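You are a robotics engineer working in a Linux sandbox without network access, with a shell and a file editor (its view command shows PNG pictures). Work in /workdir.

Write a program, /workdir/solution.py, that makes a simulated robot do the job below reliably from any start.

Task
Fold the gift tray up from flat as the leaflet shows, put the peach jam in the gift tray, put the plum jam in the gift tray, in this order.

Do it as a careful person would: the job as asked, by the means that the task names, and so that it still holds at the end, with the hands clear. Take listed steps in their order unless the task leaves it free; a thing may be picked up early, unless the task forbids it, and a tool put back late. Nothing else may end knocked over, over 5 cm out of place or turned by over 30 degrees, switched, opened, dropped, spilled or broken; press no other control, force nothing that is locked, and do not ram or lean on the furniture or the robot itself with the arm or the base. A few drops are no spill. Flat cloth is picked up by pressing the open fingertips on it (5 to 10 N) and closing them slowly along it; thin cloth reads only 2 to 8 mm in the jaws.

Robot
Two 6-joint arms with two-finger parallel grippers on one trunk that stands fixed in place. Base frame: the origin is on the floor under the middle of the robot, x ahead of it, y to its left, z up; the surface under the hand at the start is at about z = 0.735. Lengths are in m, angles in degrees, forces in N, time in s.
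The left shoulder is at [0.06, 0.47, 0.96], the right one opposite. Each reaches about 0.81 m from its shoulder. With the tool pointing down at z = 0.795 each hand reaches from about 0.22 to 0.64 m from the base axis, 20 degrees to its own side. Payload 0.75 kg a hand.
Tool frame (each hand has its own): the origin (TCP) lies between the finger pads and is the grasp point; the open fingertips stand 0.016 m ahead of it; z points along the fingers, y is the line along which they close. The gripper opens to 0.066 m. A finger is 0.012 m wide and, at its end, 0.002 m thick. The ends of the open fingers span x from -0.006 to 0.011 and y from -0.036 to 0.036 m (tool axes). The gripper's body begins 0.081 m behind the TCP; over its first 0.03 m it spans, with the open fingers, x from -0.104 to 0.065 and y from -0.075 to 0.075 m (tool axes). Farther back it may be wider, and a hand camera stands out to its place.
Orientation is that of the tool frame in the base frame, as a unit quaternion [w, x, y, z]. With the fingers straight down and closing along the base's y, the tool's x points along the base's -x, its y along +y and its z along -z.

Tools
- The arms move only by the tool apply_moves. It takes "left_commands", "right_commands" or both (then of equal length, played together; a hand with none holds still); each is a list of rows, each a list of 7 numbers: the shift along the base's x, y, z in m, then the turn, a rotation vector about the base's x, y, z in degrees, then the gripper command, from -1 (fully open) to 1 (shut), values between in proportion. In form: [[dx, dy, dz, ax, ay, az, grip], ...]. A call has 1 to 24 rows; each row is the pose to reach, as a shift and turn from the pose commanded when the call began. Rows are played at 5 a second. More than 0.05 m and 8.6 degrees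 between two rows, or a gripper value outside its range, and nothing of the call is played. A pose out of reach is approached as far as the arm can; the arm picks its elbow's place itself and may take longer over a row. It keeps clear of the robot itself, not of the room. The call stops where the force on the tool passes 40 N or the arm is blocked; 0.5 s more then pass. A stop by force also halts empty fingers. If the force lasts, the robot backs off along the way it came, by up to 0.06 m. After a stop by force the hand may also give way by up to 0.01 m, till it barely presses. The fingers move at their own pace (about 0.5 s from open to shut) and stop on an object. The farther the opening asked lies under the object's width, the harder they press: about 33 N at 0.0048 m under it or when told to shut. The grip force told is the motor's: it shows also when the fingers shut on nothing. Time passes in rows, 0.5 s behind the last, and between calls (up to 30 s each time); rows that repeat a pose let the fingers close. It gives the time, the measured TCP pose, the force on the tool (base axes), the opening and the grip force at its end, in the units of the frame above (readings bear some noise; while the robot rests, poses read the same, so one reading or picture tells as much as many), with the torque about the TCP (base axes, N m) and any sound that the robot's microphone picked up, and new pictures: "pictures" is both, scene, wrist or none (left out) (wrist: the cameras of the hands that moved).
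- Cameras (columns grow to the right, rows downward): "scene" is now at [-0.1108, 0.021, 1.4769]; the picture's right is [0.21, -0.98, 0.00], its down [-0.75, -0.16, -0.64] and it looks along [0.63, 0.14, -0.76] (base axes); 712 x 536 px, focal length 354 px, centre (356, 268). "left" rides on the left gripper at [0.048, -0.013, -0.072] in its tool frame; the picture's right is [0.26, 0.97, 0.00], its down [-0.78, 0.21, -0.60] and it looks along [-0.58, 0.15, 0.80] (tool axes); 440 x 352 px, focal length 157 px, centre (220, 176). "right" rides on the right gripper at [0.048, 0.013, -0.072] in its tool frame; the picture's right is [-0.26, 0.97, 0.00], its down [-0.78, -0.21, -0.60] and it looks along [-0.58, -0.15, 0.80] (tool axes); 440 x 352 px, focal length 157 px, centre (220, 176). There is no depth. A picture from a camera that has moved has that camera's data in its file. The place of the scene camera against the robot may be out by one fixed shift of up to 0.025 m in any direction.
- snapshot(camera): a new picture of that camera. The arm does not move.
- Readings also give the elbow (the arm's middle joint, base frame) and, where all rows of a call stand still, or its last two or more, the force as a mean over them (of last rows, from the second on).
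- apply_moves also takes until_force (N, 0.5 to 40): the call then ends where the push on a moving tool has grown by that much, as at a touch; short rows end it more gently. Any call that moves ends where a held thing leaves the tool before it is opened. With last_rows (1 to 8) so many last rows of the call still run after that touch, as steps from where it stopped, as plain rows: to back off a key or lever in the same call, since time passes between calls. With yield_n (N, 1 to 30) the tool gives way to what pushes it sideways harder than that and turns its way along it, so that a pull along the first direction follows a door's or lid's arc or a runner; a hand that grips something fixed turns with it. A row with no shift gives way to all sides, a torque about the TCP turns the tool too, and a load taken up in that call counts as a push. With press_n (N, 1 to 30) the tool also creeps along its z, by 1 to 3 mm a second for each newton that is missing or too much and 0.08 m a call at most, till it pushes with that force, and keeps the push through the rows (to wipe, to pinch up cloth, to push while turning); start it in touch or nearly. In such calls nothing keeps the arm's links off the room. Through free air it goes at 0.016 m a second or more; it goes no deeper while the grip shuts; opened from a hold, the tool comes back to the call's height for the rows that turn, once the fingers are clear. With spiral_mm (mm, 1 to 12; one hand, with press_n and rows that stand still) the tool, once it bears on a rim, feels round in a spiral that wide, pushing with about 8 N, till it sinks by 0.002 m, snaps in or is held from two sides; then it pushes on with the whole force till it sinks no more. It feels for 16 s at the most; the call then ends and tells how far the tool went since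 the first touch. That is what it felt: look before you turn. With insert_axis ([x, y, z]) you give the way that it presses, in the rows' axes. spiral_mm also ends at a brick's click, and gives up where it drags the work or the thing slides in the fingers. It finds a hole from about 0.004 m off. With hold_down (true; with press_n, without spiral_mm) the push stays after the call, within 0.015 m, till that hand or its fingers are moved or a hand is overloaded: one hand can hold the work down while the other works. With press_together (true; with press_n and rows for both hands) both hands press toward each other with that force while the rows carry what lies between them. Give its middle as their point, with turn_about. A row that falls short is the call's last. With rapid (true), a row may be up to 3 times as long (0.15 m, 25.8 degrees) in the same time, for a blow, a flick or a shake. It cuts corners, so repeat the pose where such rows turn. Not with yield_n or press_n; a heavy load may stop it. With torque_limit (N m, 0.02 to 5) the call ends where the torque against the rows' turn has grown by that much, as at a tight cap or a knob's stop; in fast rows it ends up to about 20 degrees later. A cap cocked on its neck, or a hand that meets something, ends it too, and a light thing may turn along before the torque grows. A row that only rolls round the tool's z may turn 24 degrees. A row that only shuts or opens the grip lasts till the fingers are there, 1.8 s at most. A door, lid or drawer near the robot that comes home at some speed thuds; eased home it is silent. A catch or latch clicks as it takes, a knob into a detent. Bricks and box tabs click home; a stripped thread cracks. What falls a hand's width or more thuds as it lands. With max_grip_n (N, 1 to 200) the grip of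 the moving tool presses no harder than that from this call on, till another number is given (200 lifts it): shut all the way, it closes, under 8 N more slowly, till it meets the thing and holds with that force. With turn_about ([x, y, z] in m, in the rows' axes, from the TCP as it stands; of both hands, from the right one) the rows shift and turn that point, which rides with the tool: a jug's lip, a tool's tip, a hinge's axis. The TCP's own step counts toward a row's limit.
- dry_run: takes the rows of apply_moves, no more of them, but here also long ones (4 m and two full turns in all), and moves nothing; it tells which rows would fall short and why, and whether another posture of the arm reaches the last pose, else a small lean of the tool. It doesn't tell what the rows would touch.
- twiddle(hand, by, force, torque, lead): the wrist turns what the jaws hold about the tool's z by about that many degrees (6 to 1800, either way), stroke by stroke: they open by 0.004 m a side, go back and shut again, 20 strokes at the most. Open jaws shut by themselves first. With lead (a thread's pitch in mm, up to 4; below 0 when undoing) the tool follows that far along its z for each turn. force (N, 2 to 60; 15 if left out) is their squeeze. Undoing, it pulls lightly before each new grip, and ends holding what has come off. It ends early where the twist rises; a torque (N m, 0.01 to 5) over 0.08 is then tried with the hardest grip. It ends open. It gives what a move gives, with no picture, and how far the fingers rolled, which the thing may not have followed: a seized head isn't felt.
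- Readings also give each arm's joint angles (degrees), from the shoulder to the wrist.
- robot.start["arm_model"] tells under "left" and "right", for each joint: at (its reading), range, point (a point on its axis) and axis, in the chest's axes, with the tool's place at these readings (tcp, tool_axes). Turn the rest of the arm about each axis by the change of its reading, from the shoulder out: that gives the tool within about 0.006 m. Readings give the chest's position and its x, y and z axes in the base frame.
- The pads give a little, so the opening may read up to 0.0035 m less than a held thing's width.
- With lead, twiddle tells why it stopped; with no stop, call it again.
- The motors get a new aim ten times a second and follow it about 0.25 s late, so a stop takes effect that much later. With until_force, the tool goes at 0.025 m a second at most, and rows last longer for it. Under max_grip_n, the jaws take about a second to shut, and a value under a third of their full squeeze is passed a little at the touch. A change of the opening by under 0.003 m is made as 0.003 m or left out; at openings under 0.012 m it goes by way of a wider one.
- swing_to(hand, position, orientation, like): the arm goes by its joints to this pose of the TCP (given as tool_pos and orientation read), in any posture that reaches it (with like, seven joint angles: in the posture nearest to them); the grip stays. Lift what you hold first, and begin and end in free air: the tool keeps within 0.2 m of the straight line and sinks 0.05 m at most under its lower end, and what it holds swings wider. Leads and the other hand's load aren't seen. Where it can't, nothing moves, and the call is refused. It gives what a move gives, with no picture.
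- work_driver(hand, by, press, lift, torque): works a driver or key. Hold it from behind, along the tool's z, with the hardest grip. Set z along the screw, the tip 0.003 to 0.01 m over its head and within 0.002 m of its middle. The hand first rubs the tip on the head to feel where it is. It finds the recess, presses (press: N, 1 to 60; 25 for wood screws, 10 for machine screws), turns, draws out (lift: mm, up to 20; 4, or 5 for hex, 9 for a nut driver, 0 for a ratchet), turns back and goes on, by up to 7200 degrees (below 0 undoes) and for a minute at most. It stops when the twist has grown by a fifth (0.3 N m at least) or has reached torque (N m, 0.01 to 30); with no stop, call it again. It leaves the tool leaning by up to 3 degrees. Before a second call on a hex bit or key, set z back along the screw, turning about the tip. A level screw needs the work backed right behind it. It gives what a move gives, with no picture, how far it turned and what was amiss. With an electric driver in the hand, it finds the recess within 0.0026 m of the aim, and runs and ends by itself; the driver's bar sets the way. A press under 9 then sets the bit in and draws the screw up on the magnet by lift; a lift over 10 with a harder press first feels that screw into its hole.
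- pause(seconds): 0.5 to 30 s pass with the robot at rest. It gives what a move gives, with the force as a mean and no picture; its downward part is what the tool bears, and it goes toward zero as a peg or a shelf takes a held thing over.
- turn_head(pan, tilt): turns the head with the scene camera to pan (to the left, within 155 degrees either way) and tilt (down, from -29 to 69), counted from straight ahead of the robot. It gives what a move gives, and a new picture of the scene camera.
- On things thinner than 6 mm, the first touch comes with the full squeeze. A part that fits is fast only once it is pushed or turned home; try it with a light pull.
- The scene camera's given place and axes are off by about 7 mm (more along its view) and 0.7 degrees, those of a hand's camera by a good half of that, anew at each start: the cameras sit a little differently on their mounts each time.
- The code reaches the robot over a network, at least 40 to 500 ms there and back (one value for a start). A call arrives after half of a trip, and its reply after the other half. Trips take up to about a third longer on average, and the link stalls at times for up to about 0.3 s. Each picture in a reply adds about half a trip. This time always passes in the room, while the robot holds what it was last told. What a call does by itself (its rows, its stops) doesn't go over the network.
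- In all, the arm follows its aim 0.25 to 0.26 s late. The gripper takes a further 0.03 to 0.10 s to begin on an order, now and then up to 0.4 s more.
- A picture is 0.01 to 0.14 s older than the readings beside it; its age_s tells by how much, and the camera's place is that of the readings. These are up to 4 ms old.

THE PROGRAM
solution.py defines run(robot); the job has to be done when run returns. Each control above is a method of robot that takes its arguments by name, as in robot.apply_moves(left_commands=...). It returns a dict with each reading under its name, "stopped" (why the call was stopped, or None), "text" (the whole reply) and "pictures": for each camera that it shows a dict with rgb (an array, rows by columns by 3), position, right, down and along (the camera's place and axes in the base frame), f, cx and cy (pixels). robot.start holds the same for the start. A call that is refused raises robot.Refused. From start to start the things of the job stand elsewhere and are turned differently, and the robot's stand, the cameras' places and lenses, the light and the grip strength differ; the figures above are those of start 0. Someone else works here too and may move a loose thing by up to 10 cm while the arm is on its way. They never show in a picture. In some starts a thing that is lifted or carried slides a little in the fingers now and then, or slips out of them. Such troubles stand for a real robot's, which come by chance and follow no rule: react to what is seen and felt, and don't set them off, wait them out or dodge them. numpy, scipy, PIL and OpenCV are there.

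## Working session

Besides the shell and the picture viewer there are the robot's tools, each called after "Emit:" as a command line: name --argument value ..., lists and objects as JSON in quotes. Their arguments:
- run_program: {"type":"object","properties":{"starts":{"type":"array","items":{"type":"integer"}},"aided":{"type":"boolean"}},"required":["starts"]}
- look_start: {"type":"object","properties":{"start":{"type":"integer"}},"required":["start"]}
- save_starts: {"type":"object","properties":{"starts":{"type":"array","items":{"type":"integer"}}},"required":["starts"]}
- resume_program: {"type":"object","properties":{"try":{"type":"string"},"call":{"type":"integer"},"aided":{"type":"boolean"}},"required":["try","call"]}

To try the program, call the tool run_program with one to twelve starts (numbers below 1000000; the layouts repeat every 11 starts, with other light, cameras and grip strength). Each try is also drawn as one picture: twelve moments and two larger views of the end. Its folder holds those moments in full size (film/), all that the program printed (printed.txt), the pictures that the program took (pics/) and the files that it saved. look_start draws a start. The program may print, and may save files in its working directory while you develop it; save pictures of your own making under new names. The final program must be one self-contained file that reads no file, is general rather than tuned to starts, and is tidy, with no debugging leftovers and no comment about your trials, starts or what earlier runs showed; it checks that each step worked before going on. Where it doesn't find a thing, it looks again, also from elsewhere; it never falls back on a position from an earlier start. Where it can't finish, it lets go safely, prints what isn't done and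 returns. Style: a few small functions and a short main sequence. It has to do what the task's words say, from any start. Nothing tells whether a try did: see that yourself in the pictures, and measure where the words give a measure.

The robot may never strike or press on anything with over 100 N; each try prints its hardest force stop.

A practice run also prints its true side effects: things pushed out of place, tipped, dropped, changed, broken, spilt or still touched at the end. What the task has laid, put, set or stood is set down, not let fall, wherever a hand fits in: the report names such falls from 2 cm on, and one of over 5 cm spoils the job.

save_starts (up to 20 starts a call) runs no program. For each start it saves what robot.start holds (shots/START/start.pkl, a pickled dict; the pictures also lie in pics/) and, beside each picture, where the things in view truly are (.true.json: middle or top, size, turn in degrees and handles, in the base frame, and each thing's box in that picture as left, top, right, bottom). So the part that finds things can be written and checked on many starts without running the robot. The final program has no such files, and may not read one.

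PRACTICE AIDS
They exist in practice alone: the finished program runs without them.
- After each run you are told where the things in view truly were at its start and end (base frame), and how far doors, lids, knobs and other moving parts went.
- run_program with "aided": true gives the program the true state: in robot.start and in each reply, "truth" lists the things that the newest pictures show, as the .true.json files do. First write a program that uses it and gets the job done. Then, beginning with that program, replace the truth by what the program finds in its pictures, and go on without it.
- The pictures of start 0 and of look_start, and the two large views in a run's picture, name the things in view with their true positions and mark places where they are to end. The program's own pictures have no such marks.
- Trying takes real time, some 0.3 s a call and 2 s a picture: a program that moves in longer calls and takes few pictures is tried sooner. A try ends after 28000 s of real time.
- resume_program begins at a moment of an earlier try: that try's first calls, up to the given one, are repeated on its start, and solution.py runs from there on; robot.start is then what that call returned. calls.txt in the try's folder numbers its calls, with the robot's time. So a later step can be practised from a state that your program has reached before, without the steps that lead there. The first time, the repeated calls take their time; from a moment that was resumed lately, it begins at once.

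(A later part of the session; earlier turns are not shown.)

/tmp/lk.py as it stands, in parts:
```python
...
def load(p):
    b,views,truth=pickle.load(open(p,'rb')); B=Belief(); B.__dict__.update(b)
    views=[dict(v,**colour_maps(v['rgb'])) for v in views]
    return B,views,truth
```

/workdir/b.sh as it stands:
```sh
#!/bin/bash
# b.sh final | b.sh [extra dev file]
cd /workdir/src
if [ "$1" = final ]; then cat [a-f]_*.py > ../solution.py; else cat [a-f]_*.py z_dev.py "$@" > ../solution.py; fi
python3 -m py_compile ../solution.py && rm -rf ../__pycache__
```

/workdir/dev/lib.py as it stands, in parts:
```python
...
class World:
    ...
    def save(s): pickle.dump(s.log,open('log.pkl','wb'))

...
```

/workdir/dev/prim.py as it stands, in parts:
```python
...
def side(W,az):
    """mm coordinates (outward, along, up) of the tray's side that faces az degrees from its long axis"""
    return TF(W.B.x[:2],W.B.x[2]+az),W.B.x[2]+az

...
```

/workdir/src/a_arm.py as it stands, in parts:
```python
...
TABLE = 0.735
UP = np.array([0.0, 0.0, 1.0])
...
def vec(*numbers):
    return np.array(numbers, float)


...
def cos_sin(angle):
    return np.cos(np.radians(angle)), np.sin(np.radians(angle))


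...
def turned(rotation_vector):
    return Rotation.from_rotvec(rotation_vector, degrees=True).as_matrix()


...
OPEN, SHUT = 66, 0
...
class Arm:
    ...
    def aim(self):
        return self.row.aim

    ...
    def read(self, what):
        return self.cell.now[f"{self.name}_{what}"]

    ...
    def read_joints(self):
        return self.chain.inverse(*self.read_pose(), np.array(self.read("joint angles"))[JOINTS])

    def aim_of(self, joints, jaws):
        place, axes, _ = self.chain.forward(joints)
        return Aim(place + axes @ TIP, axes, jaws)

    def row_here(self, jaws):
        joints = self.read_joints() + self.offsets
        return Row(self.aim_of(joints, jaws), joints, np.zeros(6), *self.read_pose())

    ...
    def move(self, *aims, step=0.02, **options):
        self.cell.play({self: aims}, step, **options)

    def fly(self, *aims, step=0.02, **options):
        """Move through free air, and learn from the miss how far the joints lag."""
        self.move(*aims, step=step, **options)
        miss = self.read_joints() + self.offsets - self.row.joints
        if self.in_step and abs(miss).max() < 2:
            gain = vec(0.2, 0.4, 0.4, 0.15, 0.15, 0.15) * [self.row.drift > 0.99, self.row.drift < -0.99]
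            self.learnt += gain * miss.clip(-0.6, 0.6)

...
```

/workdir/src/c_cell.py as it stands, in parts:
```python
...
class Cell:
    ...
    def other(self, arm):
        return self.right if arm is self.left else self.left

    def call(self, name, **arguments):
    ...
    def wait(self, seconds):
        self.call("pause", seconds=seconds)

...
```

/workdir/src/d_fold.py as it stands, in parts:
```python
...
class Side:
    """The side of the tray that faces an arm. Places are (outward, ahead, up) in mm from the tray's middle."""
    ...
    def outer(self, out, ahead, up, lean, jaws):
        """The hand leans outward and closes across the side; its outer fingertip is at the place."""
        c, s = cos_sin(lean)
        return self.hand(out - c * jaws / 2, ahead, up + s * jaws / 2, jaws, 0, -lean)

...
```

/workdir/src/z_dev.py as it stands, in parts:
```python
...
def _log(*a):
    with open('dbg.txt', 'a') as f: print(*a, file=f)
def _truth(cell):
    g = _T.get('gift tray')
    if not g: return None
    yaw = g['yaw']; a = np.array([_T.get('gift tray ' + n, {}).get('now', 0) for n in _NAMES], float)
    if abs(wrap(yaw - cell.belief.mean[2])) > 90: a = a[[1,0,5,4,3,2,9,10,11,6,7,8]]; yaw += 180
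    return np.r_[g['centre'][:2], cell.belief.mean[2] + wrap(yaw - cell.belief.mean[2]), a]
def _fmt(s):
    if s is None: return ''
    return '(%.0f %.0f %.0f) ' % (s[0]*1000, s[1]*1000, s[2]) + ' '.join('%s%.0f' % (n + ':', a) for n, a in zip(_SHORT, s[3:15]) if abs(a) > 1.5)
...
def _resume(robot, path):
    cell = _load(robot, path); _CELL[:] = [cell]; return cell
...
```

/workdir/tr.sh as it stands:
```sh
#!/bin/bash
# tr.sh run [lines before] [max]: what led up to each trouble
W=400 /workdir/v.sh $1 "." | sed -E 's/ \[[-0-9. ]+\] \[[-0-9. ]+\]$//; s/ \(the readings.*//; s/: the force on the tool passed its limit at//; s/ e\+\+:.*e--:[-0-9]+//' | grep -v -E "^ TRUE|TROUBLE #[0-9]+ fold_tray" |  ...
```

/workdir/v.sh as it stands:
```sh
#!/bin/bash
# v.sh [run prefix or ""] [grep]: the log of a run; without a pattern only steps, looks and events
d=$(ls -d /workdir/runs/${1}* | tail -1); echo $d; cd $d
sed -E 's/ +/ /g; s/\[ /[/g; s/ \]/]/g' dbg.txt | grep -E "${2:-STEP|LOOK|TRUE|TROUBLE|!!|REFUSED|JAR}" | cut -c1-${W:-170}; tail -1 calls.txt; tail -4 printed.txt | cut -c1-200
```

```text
truly, parts that move: gift tray back wall turns from 90 (shut) to 0 (open) degrees: -0 at the start, -0 to 145.5 on the way, 89.4 at the end; gift tray left back ear turns from 90 (shut) to 0 (open) degrees: 0 at the start, -25.7 to 142.5 on the way, 89.5 at the end; gift tray left outer wall turns from 90 (shut) to 0 (open) degrees: 0 at the start, 0 to 90.5 on the way, 89.5 at the end; gift tray right back ear turns from 90 (shut) to 0 (open) degrees: -0 at the start, -25.7 to 142.1 on the way, 89.5 at the end; gift tray left wall top turns from 90 (shut) to 0 (open) degrees: -0 at the start, -0.2 to 98.7 on the way, 87.7 at the end; gift tray left inner wall turns from 90 (shut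) to 0 (open) degrees: -0 at the start, -0.2 to 108.8 on the way, 91.5 at the end; gift tray right outer wall turns from 90 (shut) to 0 (open) degrees: 0 at the start, -1.9 to 90.4 on the way, 89.5 at the end; gift tray front wall turns from 90 (shut) to 0 (open) degrees: -0 at the start, -0 to 147.2 on the way, 90.5 at the end
Beginning anew: stopped in row 24 (right hand): the force on the tool passed its limit at 40 N (the readings are from after the stop); the commanded pose is now the measured one
Beginning anew: stopped in row 17 (right hand): the force on the tool passed its limit at 40 N (the readings are from after the stop); the commanded pose is now the measured one
Beginning anew: stopped in row 17 (right hand): the force on the tool passed its limit at 40 N (the readings are from after the stop); the commanded pose is now the measured one
All done.

start 105: the program ran to its end; ended at 763 s after 366 calls; force stops 4, the hardest at 54 N; side effects: none; picture: runs/082_start105/film.png
truly, at the start (base frame, m): gift tray middle [0.468, -0.049, 0.736], turned 126.0 degrees; peach jam middle [0.601, 0.229, 0.782], turned 91.0 degrees; gift tray inside top [0.465, -0.052, 0.738], turned 126.0 degrees; plum jam middle [0.492, 0.242, 0.782], turned 71.0 degrees; gift tray back wall middle [0.401, -0.099, 0.736], turned to -0.0 degrees (shut 90.0, open 0.0); gift tray right back ear middle [0.334, -0.006, 0.736], turned to -0.0 degrees (shut 90.0, open 0.0); gift tray left back ear middle [0.47, -0.19, 0.736], turned to 0.0 degrees (shut 90.0, open 0.0); gift tray right outer wall middle [0.397, 0.047, 0.736], turned to 0.0 degrees (shut 90.0, open 0.0); gift tray right wall top middle [0.379, 0.071, 0.736], turned to -0.0 degrees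 (shut 90.0, open 0.0); gift tray left outer wall middle [0.539, -0.146, 0.736], turned to 0.0 degrees (shut 90.0, open 0.0); gift tray right inner wall middle [0.362, 0.095, 0.736], turned to -0.0 degrees (shut 90.0, open 0.0); gift tray left wall top middle [0.557, -0.17, 0.736], turned to -0.0 degrees (shut 90.0, open 0.0); gift tray front wall middle [0.535, 0.0, 0.736], turned to -0.0 degrees (shut 90.0, open 0.0); gift tray right front ear middle [0.466, 0.091, 0.736], turned to -0.0 degrees (shut 90.0, open 0.0); gift tray left inner wall middle [0.574, -0.194, 0.736], turned to -0.0 degrees (shut 90.0, open 0.0); gift tray left front ear middle [0.602, -0.093, 0.736], turned to -0.0 degrees (shut 90.0, open 0.0)
truly, at the end (base frame, m): gift tray middle [0.355, -0.055, 0.736], turned 90.0 degrees; peach jam middle [0.352, -0.083, 0.773], turned 53.0 degrees; gift tray inside top [0.351, -0.055, 0.738], turned 90.0 degrees; plum jam middle [0.351, -0.011, 0.773], turned 39.0 degrees; gift tray left wall top middle [0.354, -0.145, 0.79], turned to 88.1 degrees (shut 90.0, open 0.0); small jam board middle [0.546, 0.236, 0.741], turned 83.0 degrees; gift tray left outer wall middle [0.354, -0.149, 0.763], turned to 89.5 degrees (shut 90.0, open 0.0); gift tray left inner wall middle [0.355, -0.142, 0.764], turned to 91.1 degrees (shut 90.0, open 0.0); gift tray left back ear middle [0.323, -0.145, 0.761], turned to 89.5 degrees (shut 90.0, open 0.0); gift tray right wall top middle [0.355, 0.035, 0.79], turned to 81.9 degrees (shut 90.0, open 0.0); gift tray right outer wall middle [0.355, 0.038, 0.763], turned to 89.5 degrees (shut 90.0, open 0.0); gift tray front wall middle [0.412, -0.055, 0.763], turned to 89.4 degrees (shut 90.0, open 0.0); gift tray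 back wall middle [0.298, -0.055, 0.763], turned to 90.3 degrees (shut 90.0, open 0.0); gift tray right inner wall middle [0.355, 0.031, 0.764], turned to 97.3 degrees (shut 90.0, open 0.0)
truly, parts that move: gift tray back wall turns from 90 (shut) to 0 (open) degrees: -0 at the start, -0 to 149.7 on the way, 90.3 at the end; gift tray right back ear turns from 90 (shut) to 0 (open) degrees: -0 at the start, -40.1 to 135.9 on the way, 89.5 at the end; gift tray left back ear turns from 90 (shut) to 0 (open) degrees: 0 at the start, -40.1 to 143.5 on the way, 89.5 at the end; gift tray right outer wall turns from 90 (shut) to 0 (open) degrees: 0 at the start, 0 to 90.5 on the way, 89.5 at the end; gift tray right wall top turns from 90 (shut) to 0 (open) degrees: -0 at the start, -0.1 to 87.2 on the way, 81.9 at the end; gift tray left outer wall turns from 90 (shut) to 0 (open) degrees: 0 at the start, -4.7 to 90.5 on the way, 89.5 at the end; gift tray right inner wall turns from 90 (shut) to 0 (open) degrees: -0 at the start, -0 to 108.4 on the way, 97.3 at the end; gift tray left wall top turns from 90 (shut) to 0 (open) degrees: -0 at the start, -0 to 99.4 on the way, 88.1 at the end
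Beginning anew: stopped in row 3 (right hand): the force on the tool passed its limit at 54 N (the readings are from after the stop); the commanded pose is now the measured one
Beginning anew: stopped in row 3 (right hand): the force on the tool passed its limit at 45 N (the readings are from after the stop); the commanded pose is now the measured one
Beginning anew: stopped in row 3 (right hand): the force on the tool passed its limit at 41 N (the readings are from after the stop); the commanded pose is now the measured one
Beginning anew: stopped in row 3 (right hand): the force on the tool passed its limit at 51 N (the readings are from after the stop); the commanded pose is now the measured one
All done.

start 106: the program ran to its end; ended at 909 s after 516 calls; force stops 9, the hardest at 40 N; side effects: none; picture: runs/082_start106/film.png
truly, at the start (base frame, m): gift tray middle [0.42, -0.04, 0.736], turned 162.0 degrees; peach jam middle [0.447, 0.326, 0.782], turned -121.0 degrees; gift tray inside top [0.419, -0.044, 0.738], turned 162.0 degrees; plum jam middle [0.532, 0.256, 0.782], turned -141.0 degrees; gift tray right outer wall middle [0.306, -0.003, 0.736], turned to 0.0 degrees (shut 90.0, open 0.0); gift tray right back ear middle [0.286, -0.082, 0.736], turned to -0.0 degrees (shut 90.0, open 0.0); gift tray right wall top middle [0.278, 0.007, 0.736], turned to -0.0 degrees (shut 90.0, open 0.0); gift tray back wall middle [0.394, -0.119, 0.736], turned to -0.0 degrees (shut 90.0, open 0.0); small jam board middle [0.49, 0.291, 0.741], turned -129.0 degrees; gift tray right front ear middle [0.337, 0.073, 0.736], turned to -0.0 degrees (shut 90.0, open 0.0); gift tray right inner wall middle [0.25, 0.016, 0.736],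 turned to -0.0 degrees (shut 90.0, open 0.0); gift tray front wall middle [0.447, 0.039, 0.736], turned to -0.0 degrees (shut 90.0, open 0.0); gift tray left outer wall middle [0.534, -0.078, 0.736], turned to 0.0 degrees (shut 90.0, open 0.0); gift tray left back ear middle [0.503, -0.154, 0.736], turned to 0.0 degrees (shut 90.0, open 0.0); gift tray left front ear middle [0.555, 0.001, 0.736], turned to -0.0 degrees (shut 90.0, open 0.0); gift tray left wall top middle [0.562, -0.088, 0.736], turned to -0.0 degrees (shut 90.0, open 0.0)
truly, at the end (base frame, m): gift tray middle [0.347, -0.047, 0.736], turned 90.0 degrees; peach jam middle [0.343, -0.078, 0.773], turned -163.0 degrees; gift tray inside top [0.343, -0.047, 0.738], turned 90.0 degrees; plum jam middle [0.343, -0.005, 0.773], turned -176.0 degrees; small jam board middle [0.49, 0.291, 0.741], turned -129.0 degrees; gift tray left wall top middle [0.347, -0.137, 0.79], turned to 86.5 degrees (shut 90.0, open 0.0); gift tray left outer wall middle [0.347, -0.141, 0.763], turned to 89.5 degrees (shut 90.0, open 0.0); gift tray left inner wall middle [0.347, -0.133, 0.764], turned to 92.7 degrees (shut 90.0, open 0.0); gift tray left back ear middle [0.315, -0.137, 0.761], turned to 89.5 degrees (shut 90.0, open 0.0); gift tray right wall top middle [0.347, 0.043, 0.789], turned to 89.0 degrees (shut 90.0, open 0.0); gift tray front wall middle [0.404, -0.047, 0.763], turned to 89.4 degrees (shut 90.0, open 0.0); gift tray right outer wall middle [0.347, 0.047, 0.763], turned to 89.5 degrees (shut 90.0, open 0.0); gift tray back wall middle [0.291, -0.047, 0.763], turned to 90.3 degrees (shut 90.0, open 0.0); gift tray right inner wall middle [0.347, 0.039, 0.764], turned to 90.2 degrees (shut 90.0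, open 0.0)
truly, parts that move: gift tray right outer wall turns from 90 (shut) to 0 (open) degrees: 0 at the start, 0 to 90.5 on the way, 89.5 at the end; gift tray right back ear turns from 90 (shut) to 0 (open) degrees: -0 at the start, -36.5 to 138.2 on the way, 89.5 at the end; gift tray right wall top turns from 90 (shut) to 0 (open) degrees: -0 at the start, -0.2 to 94.6 on the way, 89 at the end; gift tray back wall turns from 90 (shut) to 0 (open) degrees: -0 at the start, -0 to 148.8 on the way, 90.3 at the end; gift tray right front ear turns from 90 (shut) to 0 (open) degrees: -0 at the start, -23.9 to 143.2 on the way, 89.5 at the end; gift tray right inner wall turns from 90 (shut) to 0 (open) degrees: -0 at the start, -0.2 to 109.7 on the way, 90.2 at the end; gift tray front wall turns from 90 (shut) to 0 (open) degrees: -0 at the start, -0 to 144.8 on the way, 89.4 at the end; gift tray left outer wall turns from 90 (shut) to 0 (open) degrees: 0 at the start, 0 to 90.5 on the way, 89.5 at the end
Beginning anew: stopped in row 2 (left hand): the force on the tool passed its limit at 40 N (the readings are from after the stop); the commanded pose is now the measured one
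Beginning anew: stopped in row 24 (left hand): the force on the tool passed its limit at 40 N (the readings are from after the stop); the commanded pose is now the measured one
Beginning anew: stopped in row 2 (right hand): the force on the tool passed its limit at 40 N (the readings are from after the stop); the commanded pose is now the measured one
Beginning anew: stopped in row 17 (right hand): the force on the tool passed its limit at 40 N (the readings are from after the stop); the commanded pose is now the measured one
Beginning anew: stopped in row 17 (right hand): the force on the tool passed its limit at 40 N (the readings are from after the stop); the commanded pose is now the measured one
Beginning anew: stopped in row 16 (right hand): the force on the tool passed its limit at 40 N (the readings are from after the stop); the commanded pose is now the measured one
Beginning anew: stopped in row 15 (right hand): the force on the tool passed its limit at 40 N (the readings are from after the stop); the commanded pose is now the measured one
Beginning anew: stopped in row 15 (right hand): the force on the tool passed its limit at 40 N (the readings are from after the stop); the commanded pose is now the measured one
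Beginning anew: stopped in row 15 (right hand): the force on the tool passed its limit at 40 N (the readings are from after the stop); the commanded pose is now the measured one
All done.

start 107: the program ran to its end; ended at 1275 s after 653 calls; force stops 13, the hardest at 40 N; side effects: none; picture: runs/082_start107/film.png
truly, at the start (base frame, m): gift tray middle [0.451, -0.083, 0.736], turned 97.0 degrees; peach jam middle [0.389, 0.352, 0.782], turned -138.0 degrees; gift tray inside top [0.447, -0.084, 0.738], turned 97.0 degrees; plum jam middle [0.451, 0.261, 0.782], turned -158.0 degrees; gift tray back wall middle [0.369, -0.094, 0.736], turned to -0.0 degrees (shut 90.0, open 0.0); gift tray right back ear middle [0.355, 0.02, 0.736], turned to -0.0 degrees (shut 90.0, open 0.0); small jam board middle [0.42, 0.306, 0.741], turned -146.0 degrees; gift tray right inner wall middle [0.428, 0.095, 0.736], turned to -0.0 degrees (shut 90.0, open 0.0); gift tray right wall top middle [0.432, 0.066, 0.736], turned to -0.0 degrees (shut 90.0, open 0.0); gift tray left back ear middle [0.385, -0.207, 0.736], turned to 0.0 degrees (shut 90.0, open 0.0); gift tray right outer wall middle [0.436, 0.036, 0.736], turned to 0.0 degrees (shut 90.0, open 0.0); gift tray left outer wall middle [0.467, -0.202, 0.736], turned to 0.0 degrees (shut 90.0, open 0.0); gift tray right front ear middle [0.517, 0.041, 0.736], turned to -0.0 degrees (shut 90.0, open 0.0); gift tray left wall top middle [0.47, -0.232, 0.736], turned to -0.0 degrees (shut 90.0, open 0.0); gift tray front wall middle [0.534, -0.072, 0.736], turned to -0.0 degrees (shut 90.0, open 0.0); gift tray left inner wall middle [0.474, -0.261, 0.736], turned to -0.0 degrees (shut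 90.0, open 0.0)
truly, at the end (base frame, m): gift tray middle [0.352, -0.046, 0.736], turned 91.0 degrees; peach jam middle [0.357, -0.091, 0.773], turned 179.0 degrees; gift tray inside top [0.348, -0.046, 0.738], turned 91.0 degrees; plum jam middle [0.352, -0.008, 0.773], turned 172.0 degrees; small jam board middle [0.42, 0.307, 0.741], turned -146.0 degrees; gift tray left wall top middle [0.353, -0.137, 0.79], turned to 88.3 degrees (shut 90.0, open 0.0); gift tray left outer wall middle [0.353, -0.14, 0.763], turned to 89.5 degrees (shut 90.0, open 0.0); gift tray left inner wall middle [0.353, -0.133, 0.764], turned to 90.9 degrees (shut 90.0, open 0.0); gift tray left back ear middle [0.321, -0.137, 0.762], turned to 89.5 degrees (shut 90.0, open 0.0); gift tray right wall top middle [0.351, 0.044, 0.789], turned to 89.5 degrees (shut 90.0, open 0.0); gift tray front wall middle [0.409, -0.046, 0.763], turned to 89.4 degrees (shut 90.0, open 0.0); gift tray right outer wall middle [0.351, 0.047, 0.763], turned to 89.5 degrees (shut 90.0, open 0.0); gift tray back wall middle [0.295, -0.047, 0.763], turned to 90.0 degrees (shut 90.0, open 0.0); gift tray right inner wall middle [0.351, 0.04, 0.763], turned to 89.8 degrees (shut 90.0, open 0.0)
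truly, parts that move: gift tray back wall turns from 90 (shut) to 0 (open) degrees: -0 at the start, -0 to 147.4 on the way, 90 at the end; gift tray right back ear turns from 90 (shut) to 0 (open) degrees: -0 at the start, -30.3 to 136.6 on the way, 89.5 at the end; gift tray right inner wall turns from 90 (shut) to 0 (open) degrees: -0 at the start, -0.3 to 103.1 on the way, 89.8 at the end; gift tray right wall top turns from 90 (shut) to 0 (open) degrees: -0 at the start, -0.2 to 98.7 on the way, 89.5 at the end; gift tray left back ear turns from 90 (shut) to 0 (open) degrees: 0 at the start, -30.3 to 142.6 on the way, 89.5 at the end; gift tray right outer wall turns from 90 (shut) to 0 (open) degrees: 0 at the start, 0 to 90.5 on the way, 89.5 at the end; gift tray left outer wall turns from 90 (shut) to 0 (open) degrees: 0 at the start, 0 to 90.5 on the way, 89.5 at the end; gift tray right front ear turns from 90 (shut) to 0 (open) degrees: -0 at the start, -27.9 to 145.7 on the way, 89.5 at the end
Beginning anew: stopped in row 1 (right hand): the force on the tool passed its limit at 40 N (the readings are from after the stop); the commanded pose is now the measured one
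Beginning anew: stopped in row 17 (right hand): the force on the tool passed its limit at 40 N (the readings are from after the stop); the commanded pose is now the measured one
Beginning anew: stopped in row 16 (right hand): the force on the tool passed its limit at 40 N (the readings are from after the stop); the commanded pose is now the measured one
Beginning anew: stopped in row 15 (right hand): the force on the tool passed its limit at 40 N (the readings are from after the stop); the commanded pose is now the measured one
Beginning anew: stopped in row 16 (right hand): the force on the tool passed its limit at 40 N (the readings are from after the stop); the commanded pose is now the measured one
Beginning anew: stopped in row 15 (right hand): the force on the tool passed its limit at 40 N (the readings are from after the stop); the commanded pose is now the measured one
Beginning anew: stopped in row 15 (right hand): the force on the tool passed its limit at 40 N (the readings are from after the stop); the commanded pose is now the measured one
Beginning anew: stopped in row 13 (right hand): the force on the tool passed its limit at 40 N (the readings are from after the stop); the commanded pose is now the measured one
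Beginning anew: stopped in row 15 (right hand): the force on the tool passed its limit at 40 N (the readings are from after the stop); the commanded pose is now the measured one
Beginning anew: stopped in row 13 (right hand): the force on the tool passed its limit at 40 N (the readings are from after the stop); the commanded pose is now the measured one
Beginning anew: stopped in row 14 (right hand): the force on the tool passed its limit at 40 N (the readings are from after the stop); the commanded pose is now the measured one
Beginning anew: stopped in row 14 (right hand): the force on the tool passed its limit at 40 N (the readings are from after the stop); the commanded pose is now the measured one
Beginning anew: stopped in row 14 (right hand): the force on the tool passed its limit at 40 N (the readings are from after the stop); the commanded pose is now the measured one
All done.
```

```bash
cd /workdir; ./tr.sh 082_start101 5 5 | tail -28; ./tr.sh 082_start107 6 3
```

```text
--
 #88 l pin_floor [-15 8 26] d [-1 -1 -2] F4 w0.0 | (421 -60 -0) w-:77
 #89 l pin_floor [-15 8 4] d [0 -3 1] F15 w0.0 | (421 -60 -0) w-:77
 #90 r overfold_wall [25 -82 36] d [0 -1 -1] F11 w0.0 hold [-2 4 12] | (421 -60 -0) w-:77
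 #91 !! stopped in row 17 (left hand) 40 N
 #91 r overfold_wall [30 -22 26] d [0 0 0] F3 w0.0 | (423 -55 1) w-:143 e+-:-18 e--:-18
TROUBLE #91 fold_wall stopped in row 17 (left hand) 40 N
--
 #144 l scoop_wall [25 107 75] d [3 -1 3] F5 w59.9 hold [0 -2 13] | (409 -101 -2) w+:26 w-:80 e+-:-15 e--:-15
 LOOK #146 sl pts 252 agr 0.97 (410 -101 -2) w+:26 w-:80 e+-:-16 e--:-16
 #147 l overfold_wall [25 119 7] d [1 1 -3] F12 w0.0 hold [1 -3 14] | (409 -101 -2) w+:26 w-:80 e+-:-15 e--:-15
 #148 !! stopped in row 24 (right hand) 40 N
 #148 l overfold_wall [33 25 29] d [0 0 0] F16 w0.0 | (411 -105 -4) w+:139 w-:80
TROUBLE #148 fold_wall stopped in row 24 (right hand) 40 N
--
 #174 r pin_floor [-15 -8 26] d [-2 0 2] F5 w0.0 | (404 -94 -0) w+:72 w-:88 e+-:-15 e--:-15
 #175 r pin_floor [-15 -8 4] d [-3 -1 1] F14 w0.0 | (404 -94 -0) w+:71 w-:76 e+-:-15 e--:-15
 #176 l overfold_wall [25 87 35] d [1 1 -3] F13 w0.0 hold [-3 -2 12] | (404 -94 -0) w+:71 w-:76 e+-:-15 e--:-15
 #177 !! stopped in row 17 (right hand) 40 N
 #177 l overfold_wall [31 24 30] d [0 0 0] F15 w0.0 | (406 -99 -1) w+:138 w-:76
TROUBLE #177 fold_wall stopped in row 17 (right hand) 40 N
--
 #203 r pin_floor [-15 -8 26] d [-2 1 -1] F4 w0.0 | (406 -95 -0) w+:76 w-:88 e+-:-15 e--:-15
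 #204 r pin_floor [-15 -8 4] d [-1 1 0] F12 w0.0 | (407 -95 -0) w+:76 w-:77 e+-:-15 e--:-15
 #205 l overfold_wall [25 83 36] d [-1 2 0] F13 w0.0 hold [-4 -3 14] | (407 -95 -0) w+:76 w-:77 e+-:-15 e--:-15
 #206 !! stopped in row 17 (right hand) 40 N
 #206 l overfold_wall [31 22 29] d [0 0 0] F15 w0.0 | (410 -102 -1) w+:139 w-:77
TROUBLE #206 fold_wall stopped in row 17 (right hand) 40 N
 #108 l scoop_wall [25 39 53] d [4 8 -7] F25 w60.8 hold [2 -1 13] | (406 -92 -2) w+:54 w-:78 e+-:-14 e--:-14
 #110 l scoop_wall [25 107 75] d [0 1 2] F6 w59.9 hold [1 1 13] | (405 -92 -2) w+:27 w-:76 e+-:-14 e--:-14
 LOOK #112 sl pts 268 agr 0.98 (410 -94 -2) w+:26 w-:77 e+-:-15 e--:-15
 #113 l overfold_wall [25 118 8] d [-1 0 2] F12 w0.0 hold [1 1 13] | (405 -92 -2) w+:27 w-:76 e+-:-14 e--:-14
 #115 !! stopped in row 1 (right hand) 40 N
 #115 l overfold_wall [32 21 26] d [0 0 0] F16 w0.0 | (408 -99 -4) w+:141 w-:76
TROUBLE #115 fold_wall stopped in row 1 (right hand) 40 N
--
 LOOK #140 slr pts 284 agr 0.95 (403 -95 -0) w+:76 w-:77
 #141 r pin_floor [-15 -8 26] d [-1 2 1] F5 w0.0 | (401 -94 -0) w+:76 w-:87
 #142 r pin_floor [-15 -8 4] d [0 1 0] F16 w0.0 | (400 -95 1) w+:76 w-:76
 #143 l overfold_wall [25 83 36] d [2 0 1] F13 w0.0 hold [-2 -2 18] | (400 -95 1) w+:76 w-:76
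 #144 !! stopped in row 17 (right hand) 40 N
 #144 l overfold_wall [31 22 29] d [0 0 0] F16 w0.0 | (402 -98 -0) w+:140 w-:76
TROUBLE #144 fold_wall stopped in row 17 (right hand) 40 N
--
 LOOK #169 slr pts 270 agr 0.95 (405 -94 -0) w+:79 w-:77
 #170 r pin_floor [-15 -8 26] d [0 0 -1] F4 w0.0 | (401 -94 0) w+:78 w-:87
 #171 r pin_floor [-15 -8 4] d [-1 0 -1] F16 w0.0 | (401 -95 1) w+:78 w-:75
 #172 l overfold_wall [25 81 37] d [0 1 2] F12 w0.0 hold [-4 -5 15] | (401 -95 1) w+:78 w-:75
 #173 !! stopped in row 16 (right hand) 40 N
 #173 l overfold_wall [30 23 29] d [0 0 0] F16 w0.0 | (402 -97 -0) w+:139 w-:75
TROUBLE #173 fold_wall stopped in row 16 (right hand) 40 N
```

```bash
cd /workdir; ./tr.sh 082_start102 8 5 | tail -42;  ./tr.sh 082_start105 8 1
```

```text
 #62 r overfold_wall [31 -24 28] d [0 0 0] F4 w0.0 | (439 -82 -3) w-:141 e+-:-13 e--:-13
TROUBLE #62 fold_wall stopped in row 23 (left hand) 40 N
--
 #72 r approach [-15 -96 81] d [0 1 2] F6 w59.8 | (443 -59 -0) w-:77 e+-:-3 e--:-3
 #73 l approach [-15 8 89] d [0 -1 1] F7 w0.0 | (443 -59 -0) w-:77 e+-:-3 e--:-3
 LOOK #76 srl pts 495 agr 0.96 (440 -58 1) w-:77 e+-:-3 e--:-2
 #77 l pin_floor [-15 8 26] d [0 0 1] F6 w0.0 | (443 -59 -0) w-:77 e+-:-3 e--:-3
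 #78 l pin_floor [-15 8 4] d [-1 -1 1] F18 w0.0 | (444 -60 -0) w-:77 e+-:-3 e--:-3
 #79 r overfold_wall [25 -82 36] d [-1 0 -1] F12 w0.0 hold [4 -6 16] | (444 -60 -0) w-:77 e+-:-3 e--:-3
 #80 !! stopped in row 17 (left hand) 40 N
 #80 r overfold_wall [32 -23 28] d [0 0 0] F6 w0.0 | (447 -54 2) w-:141 e+-:-15 e--:-15
TROUBLE #80 fold_wall stopped in row 17 (left hand) 40 N
--
 #101 r approach [-15 -96 81] d [0 0 0] F5 w59.8 | (425 -60 -1) w-:81 e+-:-3 e--:-3
 #102 l approach [-15 8 89] d [0 0 2] F6 w0.0 | (425 -60 -1) w-:81 e+-:-3 e--:-3
 LOOK #105 srl pts 513 agr 0.96 (422 -58 -1) w-:81 e+-:-4 e--:-3
 #106 l pin_floor [-15 8 26] d [-1 1 -1] F4 w0.0 | (425 -60 -1) w-:81 e+-:-3 e--:-3
 #107 l pin_floor [-15 8 4] d [0 -1 1] F17 w0.0 | (425 -62 -1) w-:81 e+-:-3 e--:-3
 #108 r overfold_wall [25 -79 37] d [0 0 -1] F10 w0.0 hold [-5 6 13] | (425 -62 -1) w-:81 e+-:-3 e--:-3
 #109 !! stopped in row 15 (left hand) 40 N
 #109 r overfold_wall [31 -22 27] d [0 0 0] F3 w0.0 | (428 -56 1) w-:144 e+-:-20 e--:-20
TROUBLE #109 fold_wall stopped in row 15 (left hand) 40 N
--
 #271 l approach [-30 -62 90] d [-1 -1 -2] F5 w39.9 | (342 -53 -90) w+:88 w-:90 o-:90 t-:82 i-:97
 LOOK #274 srl pts 382 agr 0.95 (341 -51 -90) w+:85 w-:91 o-:88 t-:86 i-:92
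 #275 l grip_wall [-30 -62 25] d [-1 -1 0] F5 w39.9 | (342 -53 -90) w+:88 w-:90 o-:90 t-:82 i-:97
 #276 l grip_wall [-30 -57 25] d [-1 -1 -3] F9 w1.8 | (342 -53 -91) w+:88 w-:90 o-:90 t-:82 i-:97
 #277 l raise_flap [-30 -57 55] d [-2 1 0] F7 w1.8 | (345 -52 -90) w+:88 w-:90 o-:90 t-:82 i-:97
 #278 r raise_flap [192 -12 21] d [1 0 0] F8 w65.8 | (344 -53 -90) w+:88 w-:90 o-:90 t-:82 i-:97
 #279 !! stopped in row 3 (right hand) 46 N
 #279 r raise_flap [182 -9 21] d [0 0 0] F7 w65.1 | (344 -53 -90) w+:88 w-:90 o+:-2 o-:90 t-:82 i-:97
TROUBLE #279 fold_end stopped in row 3 (right hand) 46 N
--
 #290 l approach [-30 -62 90] d [0 -1 -1] F6 w39.5 | (344 -53 -90) w+:88 w-:90 o-:90 t-:82 i-:97
 LOOK #293 srl pts 372 agr 0.95 (342 -52 -90) w+:86 w-:90 o-:88 t-:86 i-:92
 #294 l grip_wall [-30 -61 25] d [-2 0 0] F6 w39.5 | (344 -53 -90) w+:88 w-:90 o-:90 t-:82 i-:97
 #295 l grip_wall [-30 -57 25] d [-2 0 -1] F9 w2.1 | (345 -53 -90) w+:88 w-:90 o-:90 t-:82 i-:97
 #296 l raise_flap [-30 -57 55] d [-2 2 2] F7 w2.1 | (347 -53 -90) w+:88 w-:90 o-:90 t-:82 i-:97
 #297 r raise_flap [192 -12 21] d [0 2 0] F12 w65.8 | (347 -53 -90) w+:88 w-:90 o-:90 t-:82 i-:97
 #298 !! stopped in row 3 (right hand) 47 N
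 #298 r raise_flap [184 -8 21] d [0 0 0] F9 w64.8 | (347 -53 -90) w+:88 w-:90 o+:-2 o-:90 t-:82 i-:97
TROUBLE #298 fold_end stopped in row 3 (right hand) 47 N
 #206 l approach [-30 -62 90] d [-1 0 -1] F5 w40.0 | (342 -57 -91) w+:88 w-:90 o-:90 t-:82 i-:97
 LOOK #209 srl pts 340 agr 0.94 (342 -50 -90) w+:87 w-:89 o-:87 t-:87 i-:93
 #210 l grip_wall [-30 -62 25] d [-1 2 -1] F5 w40.0 | (342 -57 -91) w+:88 w-:90 o-:90 t-:82 i-:97
 #211 l grip_wall [-30 -57 25] d [-2 1 -3] F9 w2.0 | (346 -57 -91) w+:88 w-:90 o-:90 t-:82 i-:97
 #212 l raise_flap [-30 -57 55] d [2 3 2] F7 w2.0 | (348 -60 -90) w+:88 w-:90 o-:90 t-:82 i-:97
 #213 r raise_flap [192 -12 21] d [0 2 0] F16 w65.8 | (348 -60 -90) w+:88 w-:90 o+:-4 o-:90 t-:82 i-:97
 #214 !! stopped in row 3 (right hand) 54 N
 #214 r raise_flap [183 -7 22] d [0 0 0] F5 w65.8 | (349 -60 -90) w+:88 w-:90 o+:-5 o-:90 t-:82 i-:97
TROUBLE #214 fold_end stopped in row 3 (right hand) 54 N
```

```bash
cd /workdir; cat > /tmp/x.py <<'EOF'
def _pic(cell, name, tag):
    _Im.fromarray(cell.call('snapshot', camera=name)['pictures'][name]['rgb']).save('x_%s_%s.png' % (tag, name))
def _say(cell, arm, tag):
    Y = turned(UP * cell.belief.mean[2]).T
    tip = arm.aim_of(arm.read_joints() + arm.offsets, 0).tip
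    _log(' X', tag, 'tip', np.round(1000 * Y @ (tip - vec(*cell.belief.mean[:2], TABLE)), 1), 'F', np.round(Y @ arm.read('wrist_force')), 'hold', np.round(Y @ cell.other(arm).read('wrist_force')), _fmt(_truth(cell)))
def run(robot):
    cell = _resume(robot, '/workdir/runs/082_start102/state296.pkl')
    arm = cell.right; side = Side(arm)
    def finger(out, up, lean=32, jaws=OPEN): return side.outer(out, -12, up, lean, jaws)
    arm.fly(finger(222, 70), finger(222, 30), finger(220, 14)); _say(cell, arm, 14)
    for up in 10, 8, 6, 4, 2, 0, -2:
        arm.move(finger(220, up)); _say(cell, arm, up)
        if up == 4: _pic(cell, 'right', 'a'); _pic(cell, 'scene', 'a')
    for k in _T:
        if 'gift' in k: _log(' X', k, _T[k].get('centre'), _T[k].get('tilt'))
EOF
./b.sh /tmp/x.py; for s in 082_start10{1,3,4,6,7} 081_start{9,10,11,12,17}; do ./v.sh $s "r raise_flap \[192|l raise_flap \[-192" | grep raise | cut -c1-55 | tr '\n' ' '; echo; done
```

```text
 #467 l raise_flap [-192 -12 21] d [2 2 2] F9 w66.0 | (  #504 r raise_flap [192 -12 21] d [1 2 -1] F9 w65.9 | ( 
 #305 l raise_flap [-192 -12 21] d [1 2 2] F9 w65.9 | (  #342 r raise_flap [192 -12 21] d [0 0 1] F6 w65.9 | (3 
 #256 l raise_flap [-192 -12 21] d [1 1 0] F18 w65.9 |   #301 r raise_flap [192 -12 21] d [0 1 0] F7 w65.9 | (3 
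 #403 l raise_flap [-192 -12 21] d [2 0 3] F9 w66.0 | (  #448 r raise_flap [192 -12 21] d [1 1 -1] F10 w65.8 |  
 #550 l raise_flap [-192 -12 21] d [0 1 0] F9 w66.1 | (  #587 r raise_flap [192 -12 21] d [-1 2 -1] F8 w65.9 |  
 #185 l raise_flap [-192 -12 21] d [0 1 1] F11 w66.1 |   #225 r raise_flap [192 -12 21] d [0 1 1] F10 w65.7 | ( 
 #171 l raise_flap [-192 -12 21] d [1 1 1] F9 w65.6 | (  #208 r raise_flap [192 -12 21] d [0 3 1] F9 w66.0 | (3 
 #229 l raise_flap [-192 -12 21] d [0 0 -1] F10 w66.1 |  #274 r raise_flap [192 -12 21] d [0 1 1] F9 w65.9 | (3 
 #217 l raise_flap [-192 -12 21] d [0 1 0] F8 w65.8 | (  #254 r raise_flap [192 -12 21] d [-1 3 0] F8 w65.9 | ( 
 #185 l raise_flap [-192 -12 21] d [1 2 3] F7 w66.0 | (  #227 r raise_flap [192 -12 21] d [-1 3 1] F6 w66.0 | ( 
```

Emit:
resume_program --try "082_start102" --call 296 --aided true

```text
start 102: the program ran to its end; ended at 543 s after 10 calls; force stops 4, the hardest at 46 N; side effects: gift tray front is still touched; gift tray right inner is still touched; picture: runs/083_start102/film.png
truly, at the start (base frame, m): gift tray middle [0.482, -0.06, 0.736], turned -79.0 degrees; peach jam middle [0.546, 0.294, 0.782], turned 128.0 degrees; gift tray inside top [0.486, -0.059, 0.738], turned -79.0 degrees; plum jam middle [0.451, 0.239, 0.782], turned 108.0 degrees; small jam board middle [0.499, 0.266, 0.741], turned 120.0 degrees; gift tray left inner wall middle [0.448, 0.116, 0.736], turned to -0.0 degrees (shut 90.0, open 0.0); gift tray left wall top middle [0.453, 0.087, 0.736], turned to -0.0 degrees (shut 90.0, open 0.0); gift tray left outer wall middle [0.459, 0.058, 0.736], turned to 0.0 degrees (shut 90.0, open 0.0); gift tray left front ear middle [0.38, 0.037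, 0.736], turned to -0.0 degrees (shut 90.0, open 0.0); gift tray left back ear middle [0.54, 0.068, 0.736], turned to 0.0 degrees (shut 90.0, open 0.0); gift tray front wall middle [0.401, -0.076, 0.736], turned to -0.0 degrees (shut 90.0, open 0.0)
truly, at the end (base frame, m): gift tray middle [0.348, -0.055, 0.773], turned -90.0 degrees; peach jam middle [0.546, 0.294, 0.782], turned 128.0 degrees; gift tray inside top [0.352, -0.055, 0.775], turned -90.0 degrees; plum jam middle [0.451, 0.239, 0.782], turned 108.0 degrees; gift tray right inner wall middle [0.349, -0.234, 0.768], turned to 0.2 degrees (shut 90.0, open 0.0); gift tray front wall middle [0.291, -0.055, 0.8], turned to 90.4 degrees (shut 90.0, open 0.0); gift tray right wall top middle [0.348, -0.204, 0.77], turned to 0.2 degrees (shut 90.0, open 0.0); gift tray left front ear middle [0.316, 0.035, 0.799], turned to 89.5 degrees (shut 90.0, open 0.0); gift tray left inner wall middle [0.347, 0.032, 0.801], turned to 97.2 degrees (shut 90.0, open 0.0); gift tray left outer wall middle [0.347, 0.039, 0.8], turned to 89.5 degrees (shut 90.0, open 0.0); gift tray left wall top middle [0.347, 0.036, 0.827], turned to 81.9 degrees (shut 90.0, open 0.0); gift tray right outer wall middle [0.348, -0.175, 0.772], turned to -3.5 degrees (shut 90.0, open 0.0); gift tray left back ear middle [0.38, 0.036, 0.799], turned to 89.5 degrees (shut 90.0, open 0.0); gift tray right front ear middle [0.316, -0.149, 0.799], turned to 79.1 degrees (shut 90.0, open 0.0); gift tray right back ear middle [0.381, -0.147, 0.799], turned to 82.6 degrees (shut 90.0, open 0.0); gift tray back wall middle [0.405, -0.054, 0.8], turned to 88.0 degrees (shut 90.0, open 0.0)
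truly, parts that move: gift tray left inner wall turns from 90 (shut) to 0 (open) degrees: -0 at the start, -0.1 to 109.3 on the way, 97.2 at the end; gift tray left wall top turns from 90 (shut) to 0 (open) degrees: -0 at the start, -0.1 to 88.2 on the way, 81.9 at the end; gift tray left outer wall turns from 90 (shut) to 0 (open) degrees: 0 at the start, 0 to 90.5 on the way, 89.5 at the end; gift tray left front ear turns from 90 (shut) to 0 (open) degrees: -0 at the start, -35 to 140.7 on the way, 89.5 at the end; gift tray left back ear turns from 90 (shut) to 0 (open) degrees: 0 at the start, -25 to 138.8 on the way, 89.5 at the end; gift tray front wall turns from 90 (shut) to 0 (open) degrees: -0 at the start, -0 to 148.5 on the way, 90.4 at the end; gift tray right inner wall turns from 90 (shut) to 0 (open) degrees: -0 at the start, -0.2 to 0.2 on the way, 0.2 at the end; gift tray right front ear turns from 90 (shut) to 0 (open) degrees: -0 at the start, -35 to 138.1 on the way, 79.1 at the end
```

```bash
cd /workdir; ./v.sh 083 " X " | cut -c1-110 | head -10; cd runs/083_start102; python3 - <<'EOF'
from PIL import Image
a=Image.open('x_a_right.png').resize((880,704)); b=Image.open('x_a_scene.png').crop((330,220,560,380)).resize((1012,704),Image.BICUBIC)
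c=Image.new('RGB',(1892,704)); c.paste(a,(0,0)); c.paste(b,(880,0)); c.resize((1419,528)).save('/tmp/v/a.png')
EOF
```

```text
/workdir/runs/083_start102
 X 14 tip [193. -10.5 31.6] F [3. -7. 4.] hold [-1. -1. -7.] (347 -53 -90) w+:88 w-:90 e++:83 e+-:79 e-+:90 e-
 X 10 tip [192.1 -10. 26.9] F [3. -6. 5.] hold [2. 1. -7.] (347 -54 -90) w+:88 w-:90 e++:83 e+-:79 e-+:90 e--:
 X 8 tip [191.7 -10.2 25.2] F [4. -6. 4.] hold [2. 2. -7.] (347 -54 -90) w+:88 w-:90 e++:83 e+-:79 e-+:90 e--:
 X 6 tip [191.6 -10.2 23.5] F [4. -5. 6.] hold [3. 2. -7.] (347 -54 -90) w+:88 w-:90 e++:83 e+-:79 e-+:90 e--:
 X 4 tip [189.9 -9.9 21.1] F [3. -5. 5.] hold [2. 3. -6.] (348 -54 -90) w+:88 w-:90 e++:83 e+-:79 e-+:90 e--:9
 X 2 tip [190. -9.8 20.8] F [8. -10. 13.] hold [3. 1. -6.] (348 -54 -90) w+:88 w-:90 e++:83 e+-:79 e-+:90 e--:
 X 0 tip [190.1 -9.7 20.7] F [10. -11. 19.] hold [3. 1. -6.] (348 -55 -90) w+:88 w-:90 e++:83 e+-:79 e-+:90 e-
 X -2 tip [190.3 -9.5 20.7] F [11. -13. 25.] hold [3. 2. -6.] (348 -55 -90) w+:88 w-:90 e++:83 e+-:79 e-+:90 e
 X gift tray [0.348, -0.055, 0.773] 0
```

View /tmp/v/a.png

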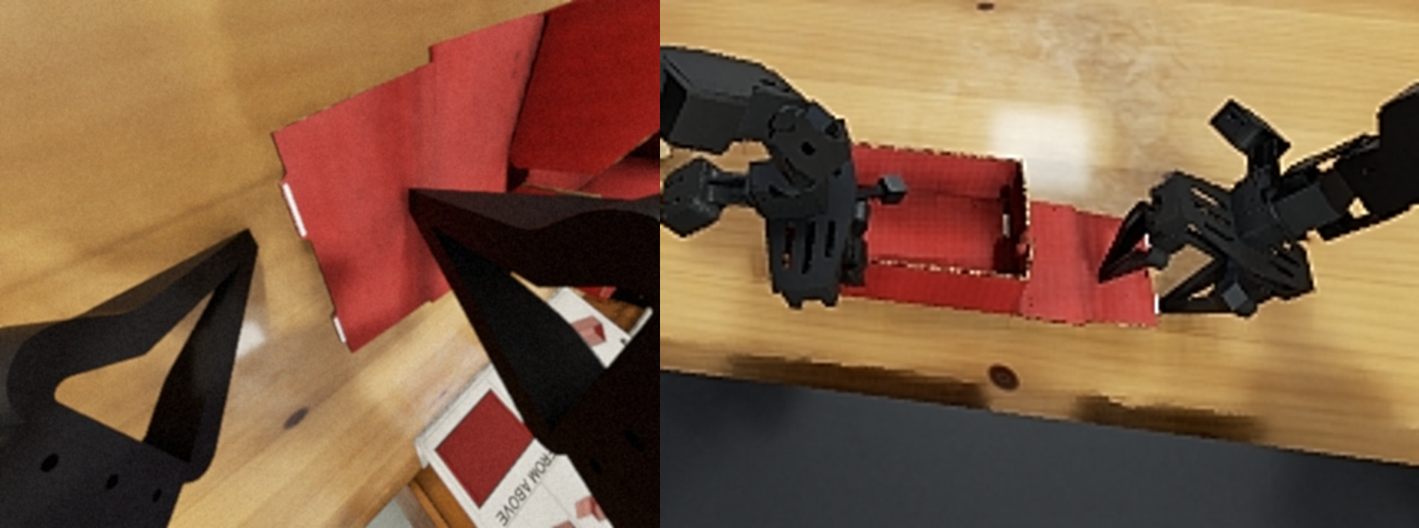

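```bash
cd /workdir; cat > /tmp/e2.py <<'EOF'
import re,glob,pickle,numpy as np
for d in sorted(glob.glob('/workdir/runs/08[012]_*')):
    out=[]
    for l in open(d+'/dbg.txt'):
        m=re.match(r'\s+#(\d+) (.) raise_flap \[ *(-?192) ',l)
        if m and len(out)<2:
            n=int(m[1]); T=pickle.load(open(d+'/state%03d.pkl'%n,'rb'))[3]
            y0=T['gift tray']['centre'][1]; sg=1 if m[2]=='l' else -1
            zs=[(k,v['centre']) for k,v in T.items() if 'inner wall' in k and (v['centre'][1]-y0)*sg>0]
            out.append((m[2],round((T['gift tray']['centre'][2]-.735)*1000),[round((c[2]-.735)*1000) for k,c in zs]))
    print(d[-12:],out)
EOF
python3 /tmp/e2.py; for s in 082_start16 081_start9 081_start10 081_start17; do ./v.sh $s "overfold_wall" | cut -c1-110; done
```

```text
s/080_start4 []
s/080_start5 []
s/080_start6 []
s/080_start7 []
/081_start10 [('l', 16, [17]), ('r', 34, [36])]
/081_start11 [('l', 21, [23]), ('r', 34, [35])]
/081_start12 [('l', 20, [22]), ('r', 35, [36])]
/081_start16 [('l', 18, [19])]
/081_start17 [('l', 19, [20]), ('r', 36, [37])]
s/081_start9 [('l', 19, [20]), ('r', 34, [36])]
082_start101 [('l', 19, [21]), ('r', 35, [34])]
082_start102 [('l', 20, [23]), ('r', 36, [34])]
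082_start103 [('l', 21, [23]), ('r', 35, [36])]
082_start104 [('l', 17, [19]), ('r', 38, [37])]
082_start105 [('l', 18, [20]), ('r', 38, [33])]
082_start106 [('l', 20, [22]), ('r', 32, [33])]
082_start107 [('l', 19, [22]), ('r', 31, [32])]
/082_start16 [('l', 20, [21]), ('r', 36, [35])]
/workdir/runs/082_start16
 #72 r overfold_wall [25 -114 15] d [0 1 -1] F10 w0.0 hold [1 -1 16] | (415 -41 -1) w-:37
 #73 r overfold_wall [25 -18 18] d [7 -5 7] F26 w0.0 hold [3 -2 16] | (418 -37 0) w-:144 e+-:-19 e--:-19
 #75 r overfold_wall [25 -116 80] d [2 0 3] F11 w0.0 hold [0 1 16] | (418 -37 0) w-:87 e+-:-15 e--:-15
 #111 l overfold_wall [25 118 8] d [0 0 -2] F14 w0.0 hold [1 0 14] | (409 -96 -3) w+:27 w-:77 e+-:-15 e--:-15
 #113 l overfold_wall [25 18 18] d [6 6 7] F34 w0.0 hold [2 -4 16] | (411 -99 -4) w+:144 w-:77 e++:-20 e+-:-15
 #115 l overfold_wall [25 116 80] d [0 0 6] F13 w0.0 hold [2 -4 15] | (411 -99 -5) w+:87 w-:77 e++:-13 e+-:-15
279 547.6 s snapshot
Beginning anew: stopped in row 2 (left hand): the force on the tool passed its limit at 40 N (the readings are
All done.
/workdir/runs/081_start9
 #60 r overfold_wall [25 -113 16] d [0 0 0] F12 w0.0 hold [1 -2 17] | (420 -53 4) w-:37
 #61 r overfold_wall [25 -18 18] d [6 -6 7] F28 w0.0 hold [0 -1 17] | (421 -52 5) w-:143 e+-:-16 e--:-16
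 #63 r overfold_wall [25 -117 80] d [2 0 1] F14 w0.0 hold [0 2 16] | (421 -51 5) w-:87 e+-:-13 e--:-13
 #99 l overfold_wall [25 118 8] d [1 0 0] F14 w0.0 hold [-1 -3 14] | (410 -100 -3) w+:27 w-:77 e+-:-13 e--:-13
 #101 l overfold_wall [25 18 18] d [7 6 6] F32 w0.0 hold [0 -4 14] | (412 -103 -5) w+:143 w-:77 e++:-17 e+-:-1
 #103 l overfold_wall [25 117 80] d [0 -1 2] F16 w0.0 hold [-1 -4 16] | (412 -104 -5) w+:86 w-:77 e++:-11 e+-:
293 599.2 s snapshot
All done.
/workdir/runs/081_start10
 #61 r overfold_wall [25 -114 15] d [1 0 0] F10 w0.0 hold [-9 11 16] | (428 -76 -5) w-:36
 #62 r overfold_wall [25 -18 18] d [7 -4 8] F27 w0.0 hold [2 -1 15] | (431 -73 -3) w-:145 e+-:-20 e--:-20
 #64 r overfold_wall [25 -116 80] d [1 0 -1] F12 w0.0 hold [0 3 16] | (432 -73 -3) w-:87 e+-:-16 e--:-16
 #100 l overfold_wall [25 118 8] d [1 0 0] F13 w0.0 hold [-3 -4 14] | (408 -97 -3) w+:27 w-:76 e+-:-16 e--:-16
 #102 l overfold_wall [25 18 18] d [8 4 8] F33 w0.0 hold [-2 -7 16] | (411 -101 -5) w+:144 w-:76 e++:-18 e+-:-
 #104 l overfold_wall [25 117 80] d [0 0 1] F14 w0.0 hold [-1 -5 18] | (411 -101 -5) w+:86 w-:76 e++:-11 e+-:-
271 509.7 s snapshot
All done.
/workdir/runs/081_start17
 #60 r overfold_wall [25 -116 12] d [2 1 0] F9 w0.0 hold [0 2 14] | (432 -91 -3) w-:31
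 #61 r overfold_wall [25 -18 18] d [6 -7 8] F27 w0.0 hold [3 0 15] | (434 -90 -2) w-:144 e+-:-18 e--:-18
 #63 r overfold_wall [25 -116 80] d [1 0 1] F11 w0.0 hold [3 0 14] | (434 -89 -2) w-:87 e+-:-16 e--:-16
 #99 l overfold_wall [25 119 8] d [2 1 1] F11 w0.0 hold [0 -1 13] | (409 -102 -2) w+:27 w-:78 e+-:-16 e--:-16
 #101 l overfold_wall [25 18 18] d [8 4 8] F27 w0.0 hold [1 -4 12] | (412 -106 -4) w+:143 w-:78 e++:-17 e+-:-1
 #103 l overfold_wall [25 116 80] d [0 1 1] F16 w0.0 hold [0 -3 14] | (412 -107 -4) w+:85 w-:78 e++:-9 e+-:-16
294 562.1 s snapshot
Beginning anew: stopped in row 7 (right hand): the force on the tool passed its limit at 40 N (the readings ar
All done.
```

```bash
cd /workdir; sed -i '/^def run/,$d' /tmp/x.py; cp /tmp/x.py /tmp/xh.py; cat >> /tmp/x.py <<'EOF'
def run(robot):
    cell = _resume(robot, '/workdir/runs/082_start107/state113.pkl')
    arm = cell.left; side = Side(arm)
    def finger(out, up): return side.outer(56.5 + out, 25, up, 38, SHUT)
    def behind(angle):
        c, s = cos_sin(angle)
        return finger(42 * c + 4 * s, 1.5 + 42 * s - 4 * c)
    arm.move(*map(behind, np.linspace(42, 78, 7)), step=0.012); _say(cell, arm, 78)
    for a in range(90, 163, 6):
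        try: arm.move(*[behind(a)] * 2)
        except Trouble as t: _log(' X', t); break
        _say(cell, arm, a); _log(' X holder', np.round(1000 * turned(UP * cell.belief.mean[2]).T @ (cell.right.row_here(0).aim.tip - cell.right.aim.tip), 1))
        if a == 150: _pic(cell, 'right', 'a'); _pic(cell, 'scene', 'a'); _pic(cell, 'left', 'a')
    cell.wait(7); _say(cell, arm, 'w')
EOF
./b.sh /tmp/x.py
```

```text
(no output)
```

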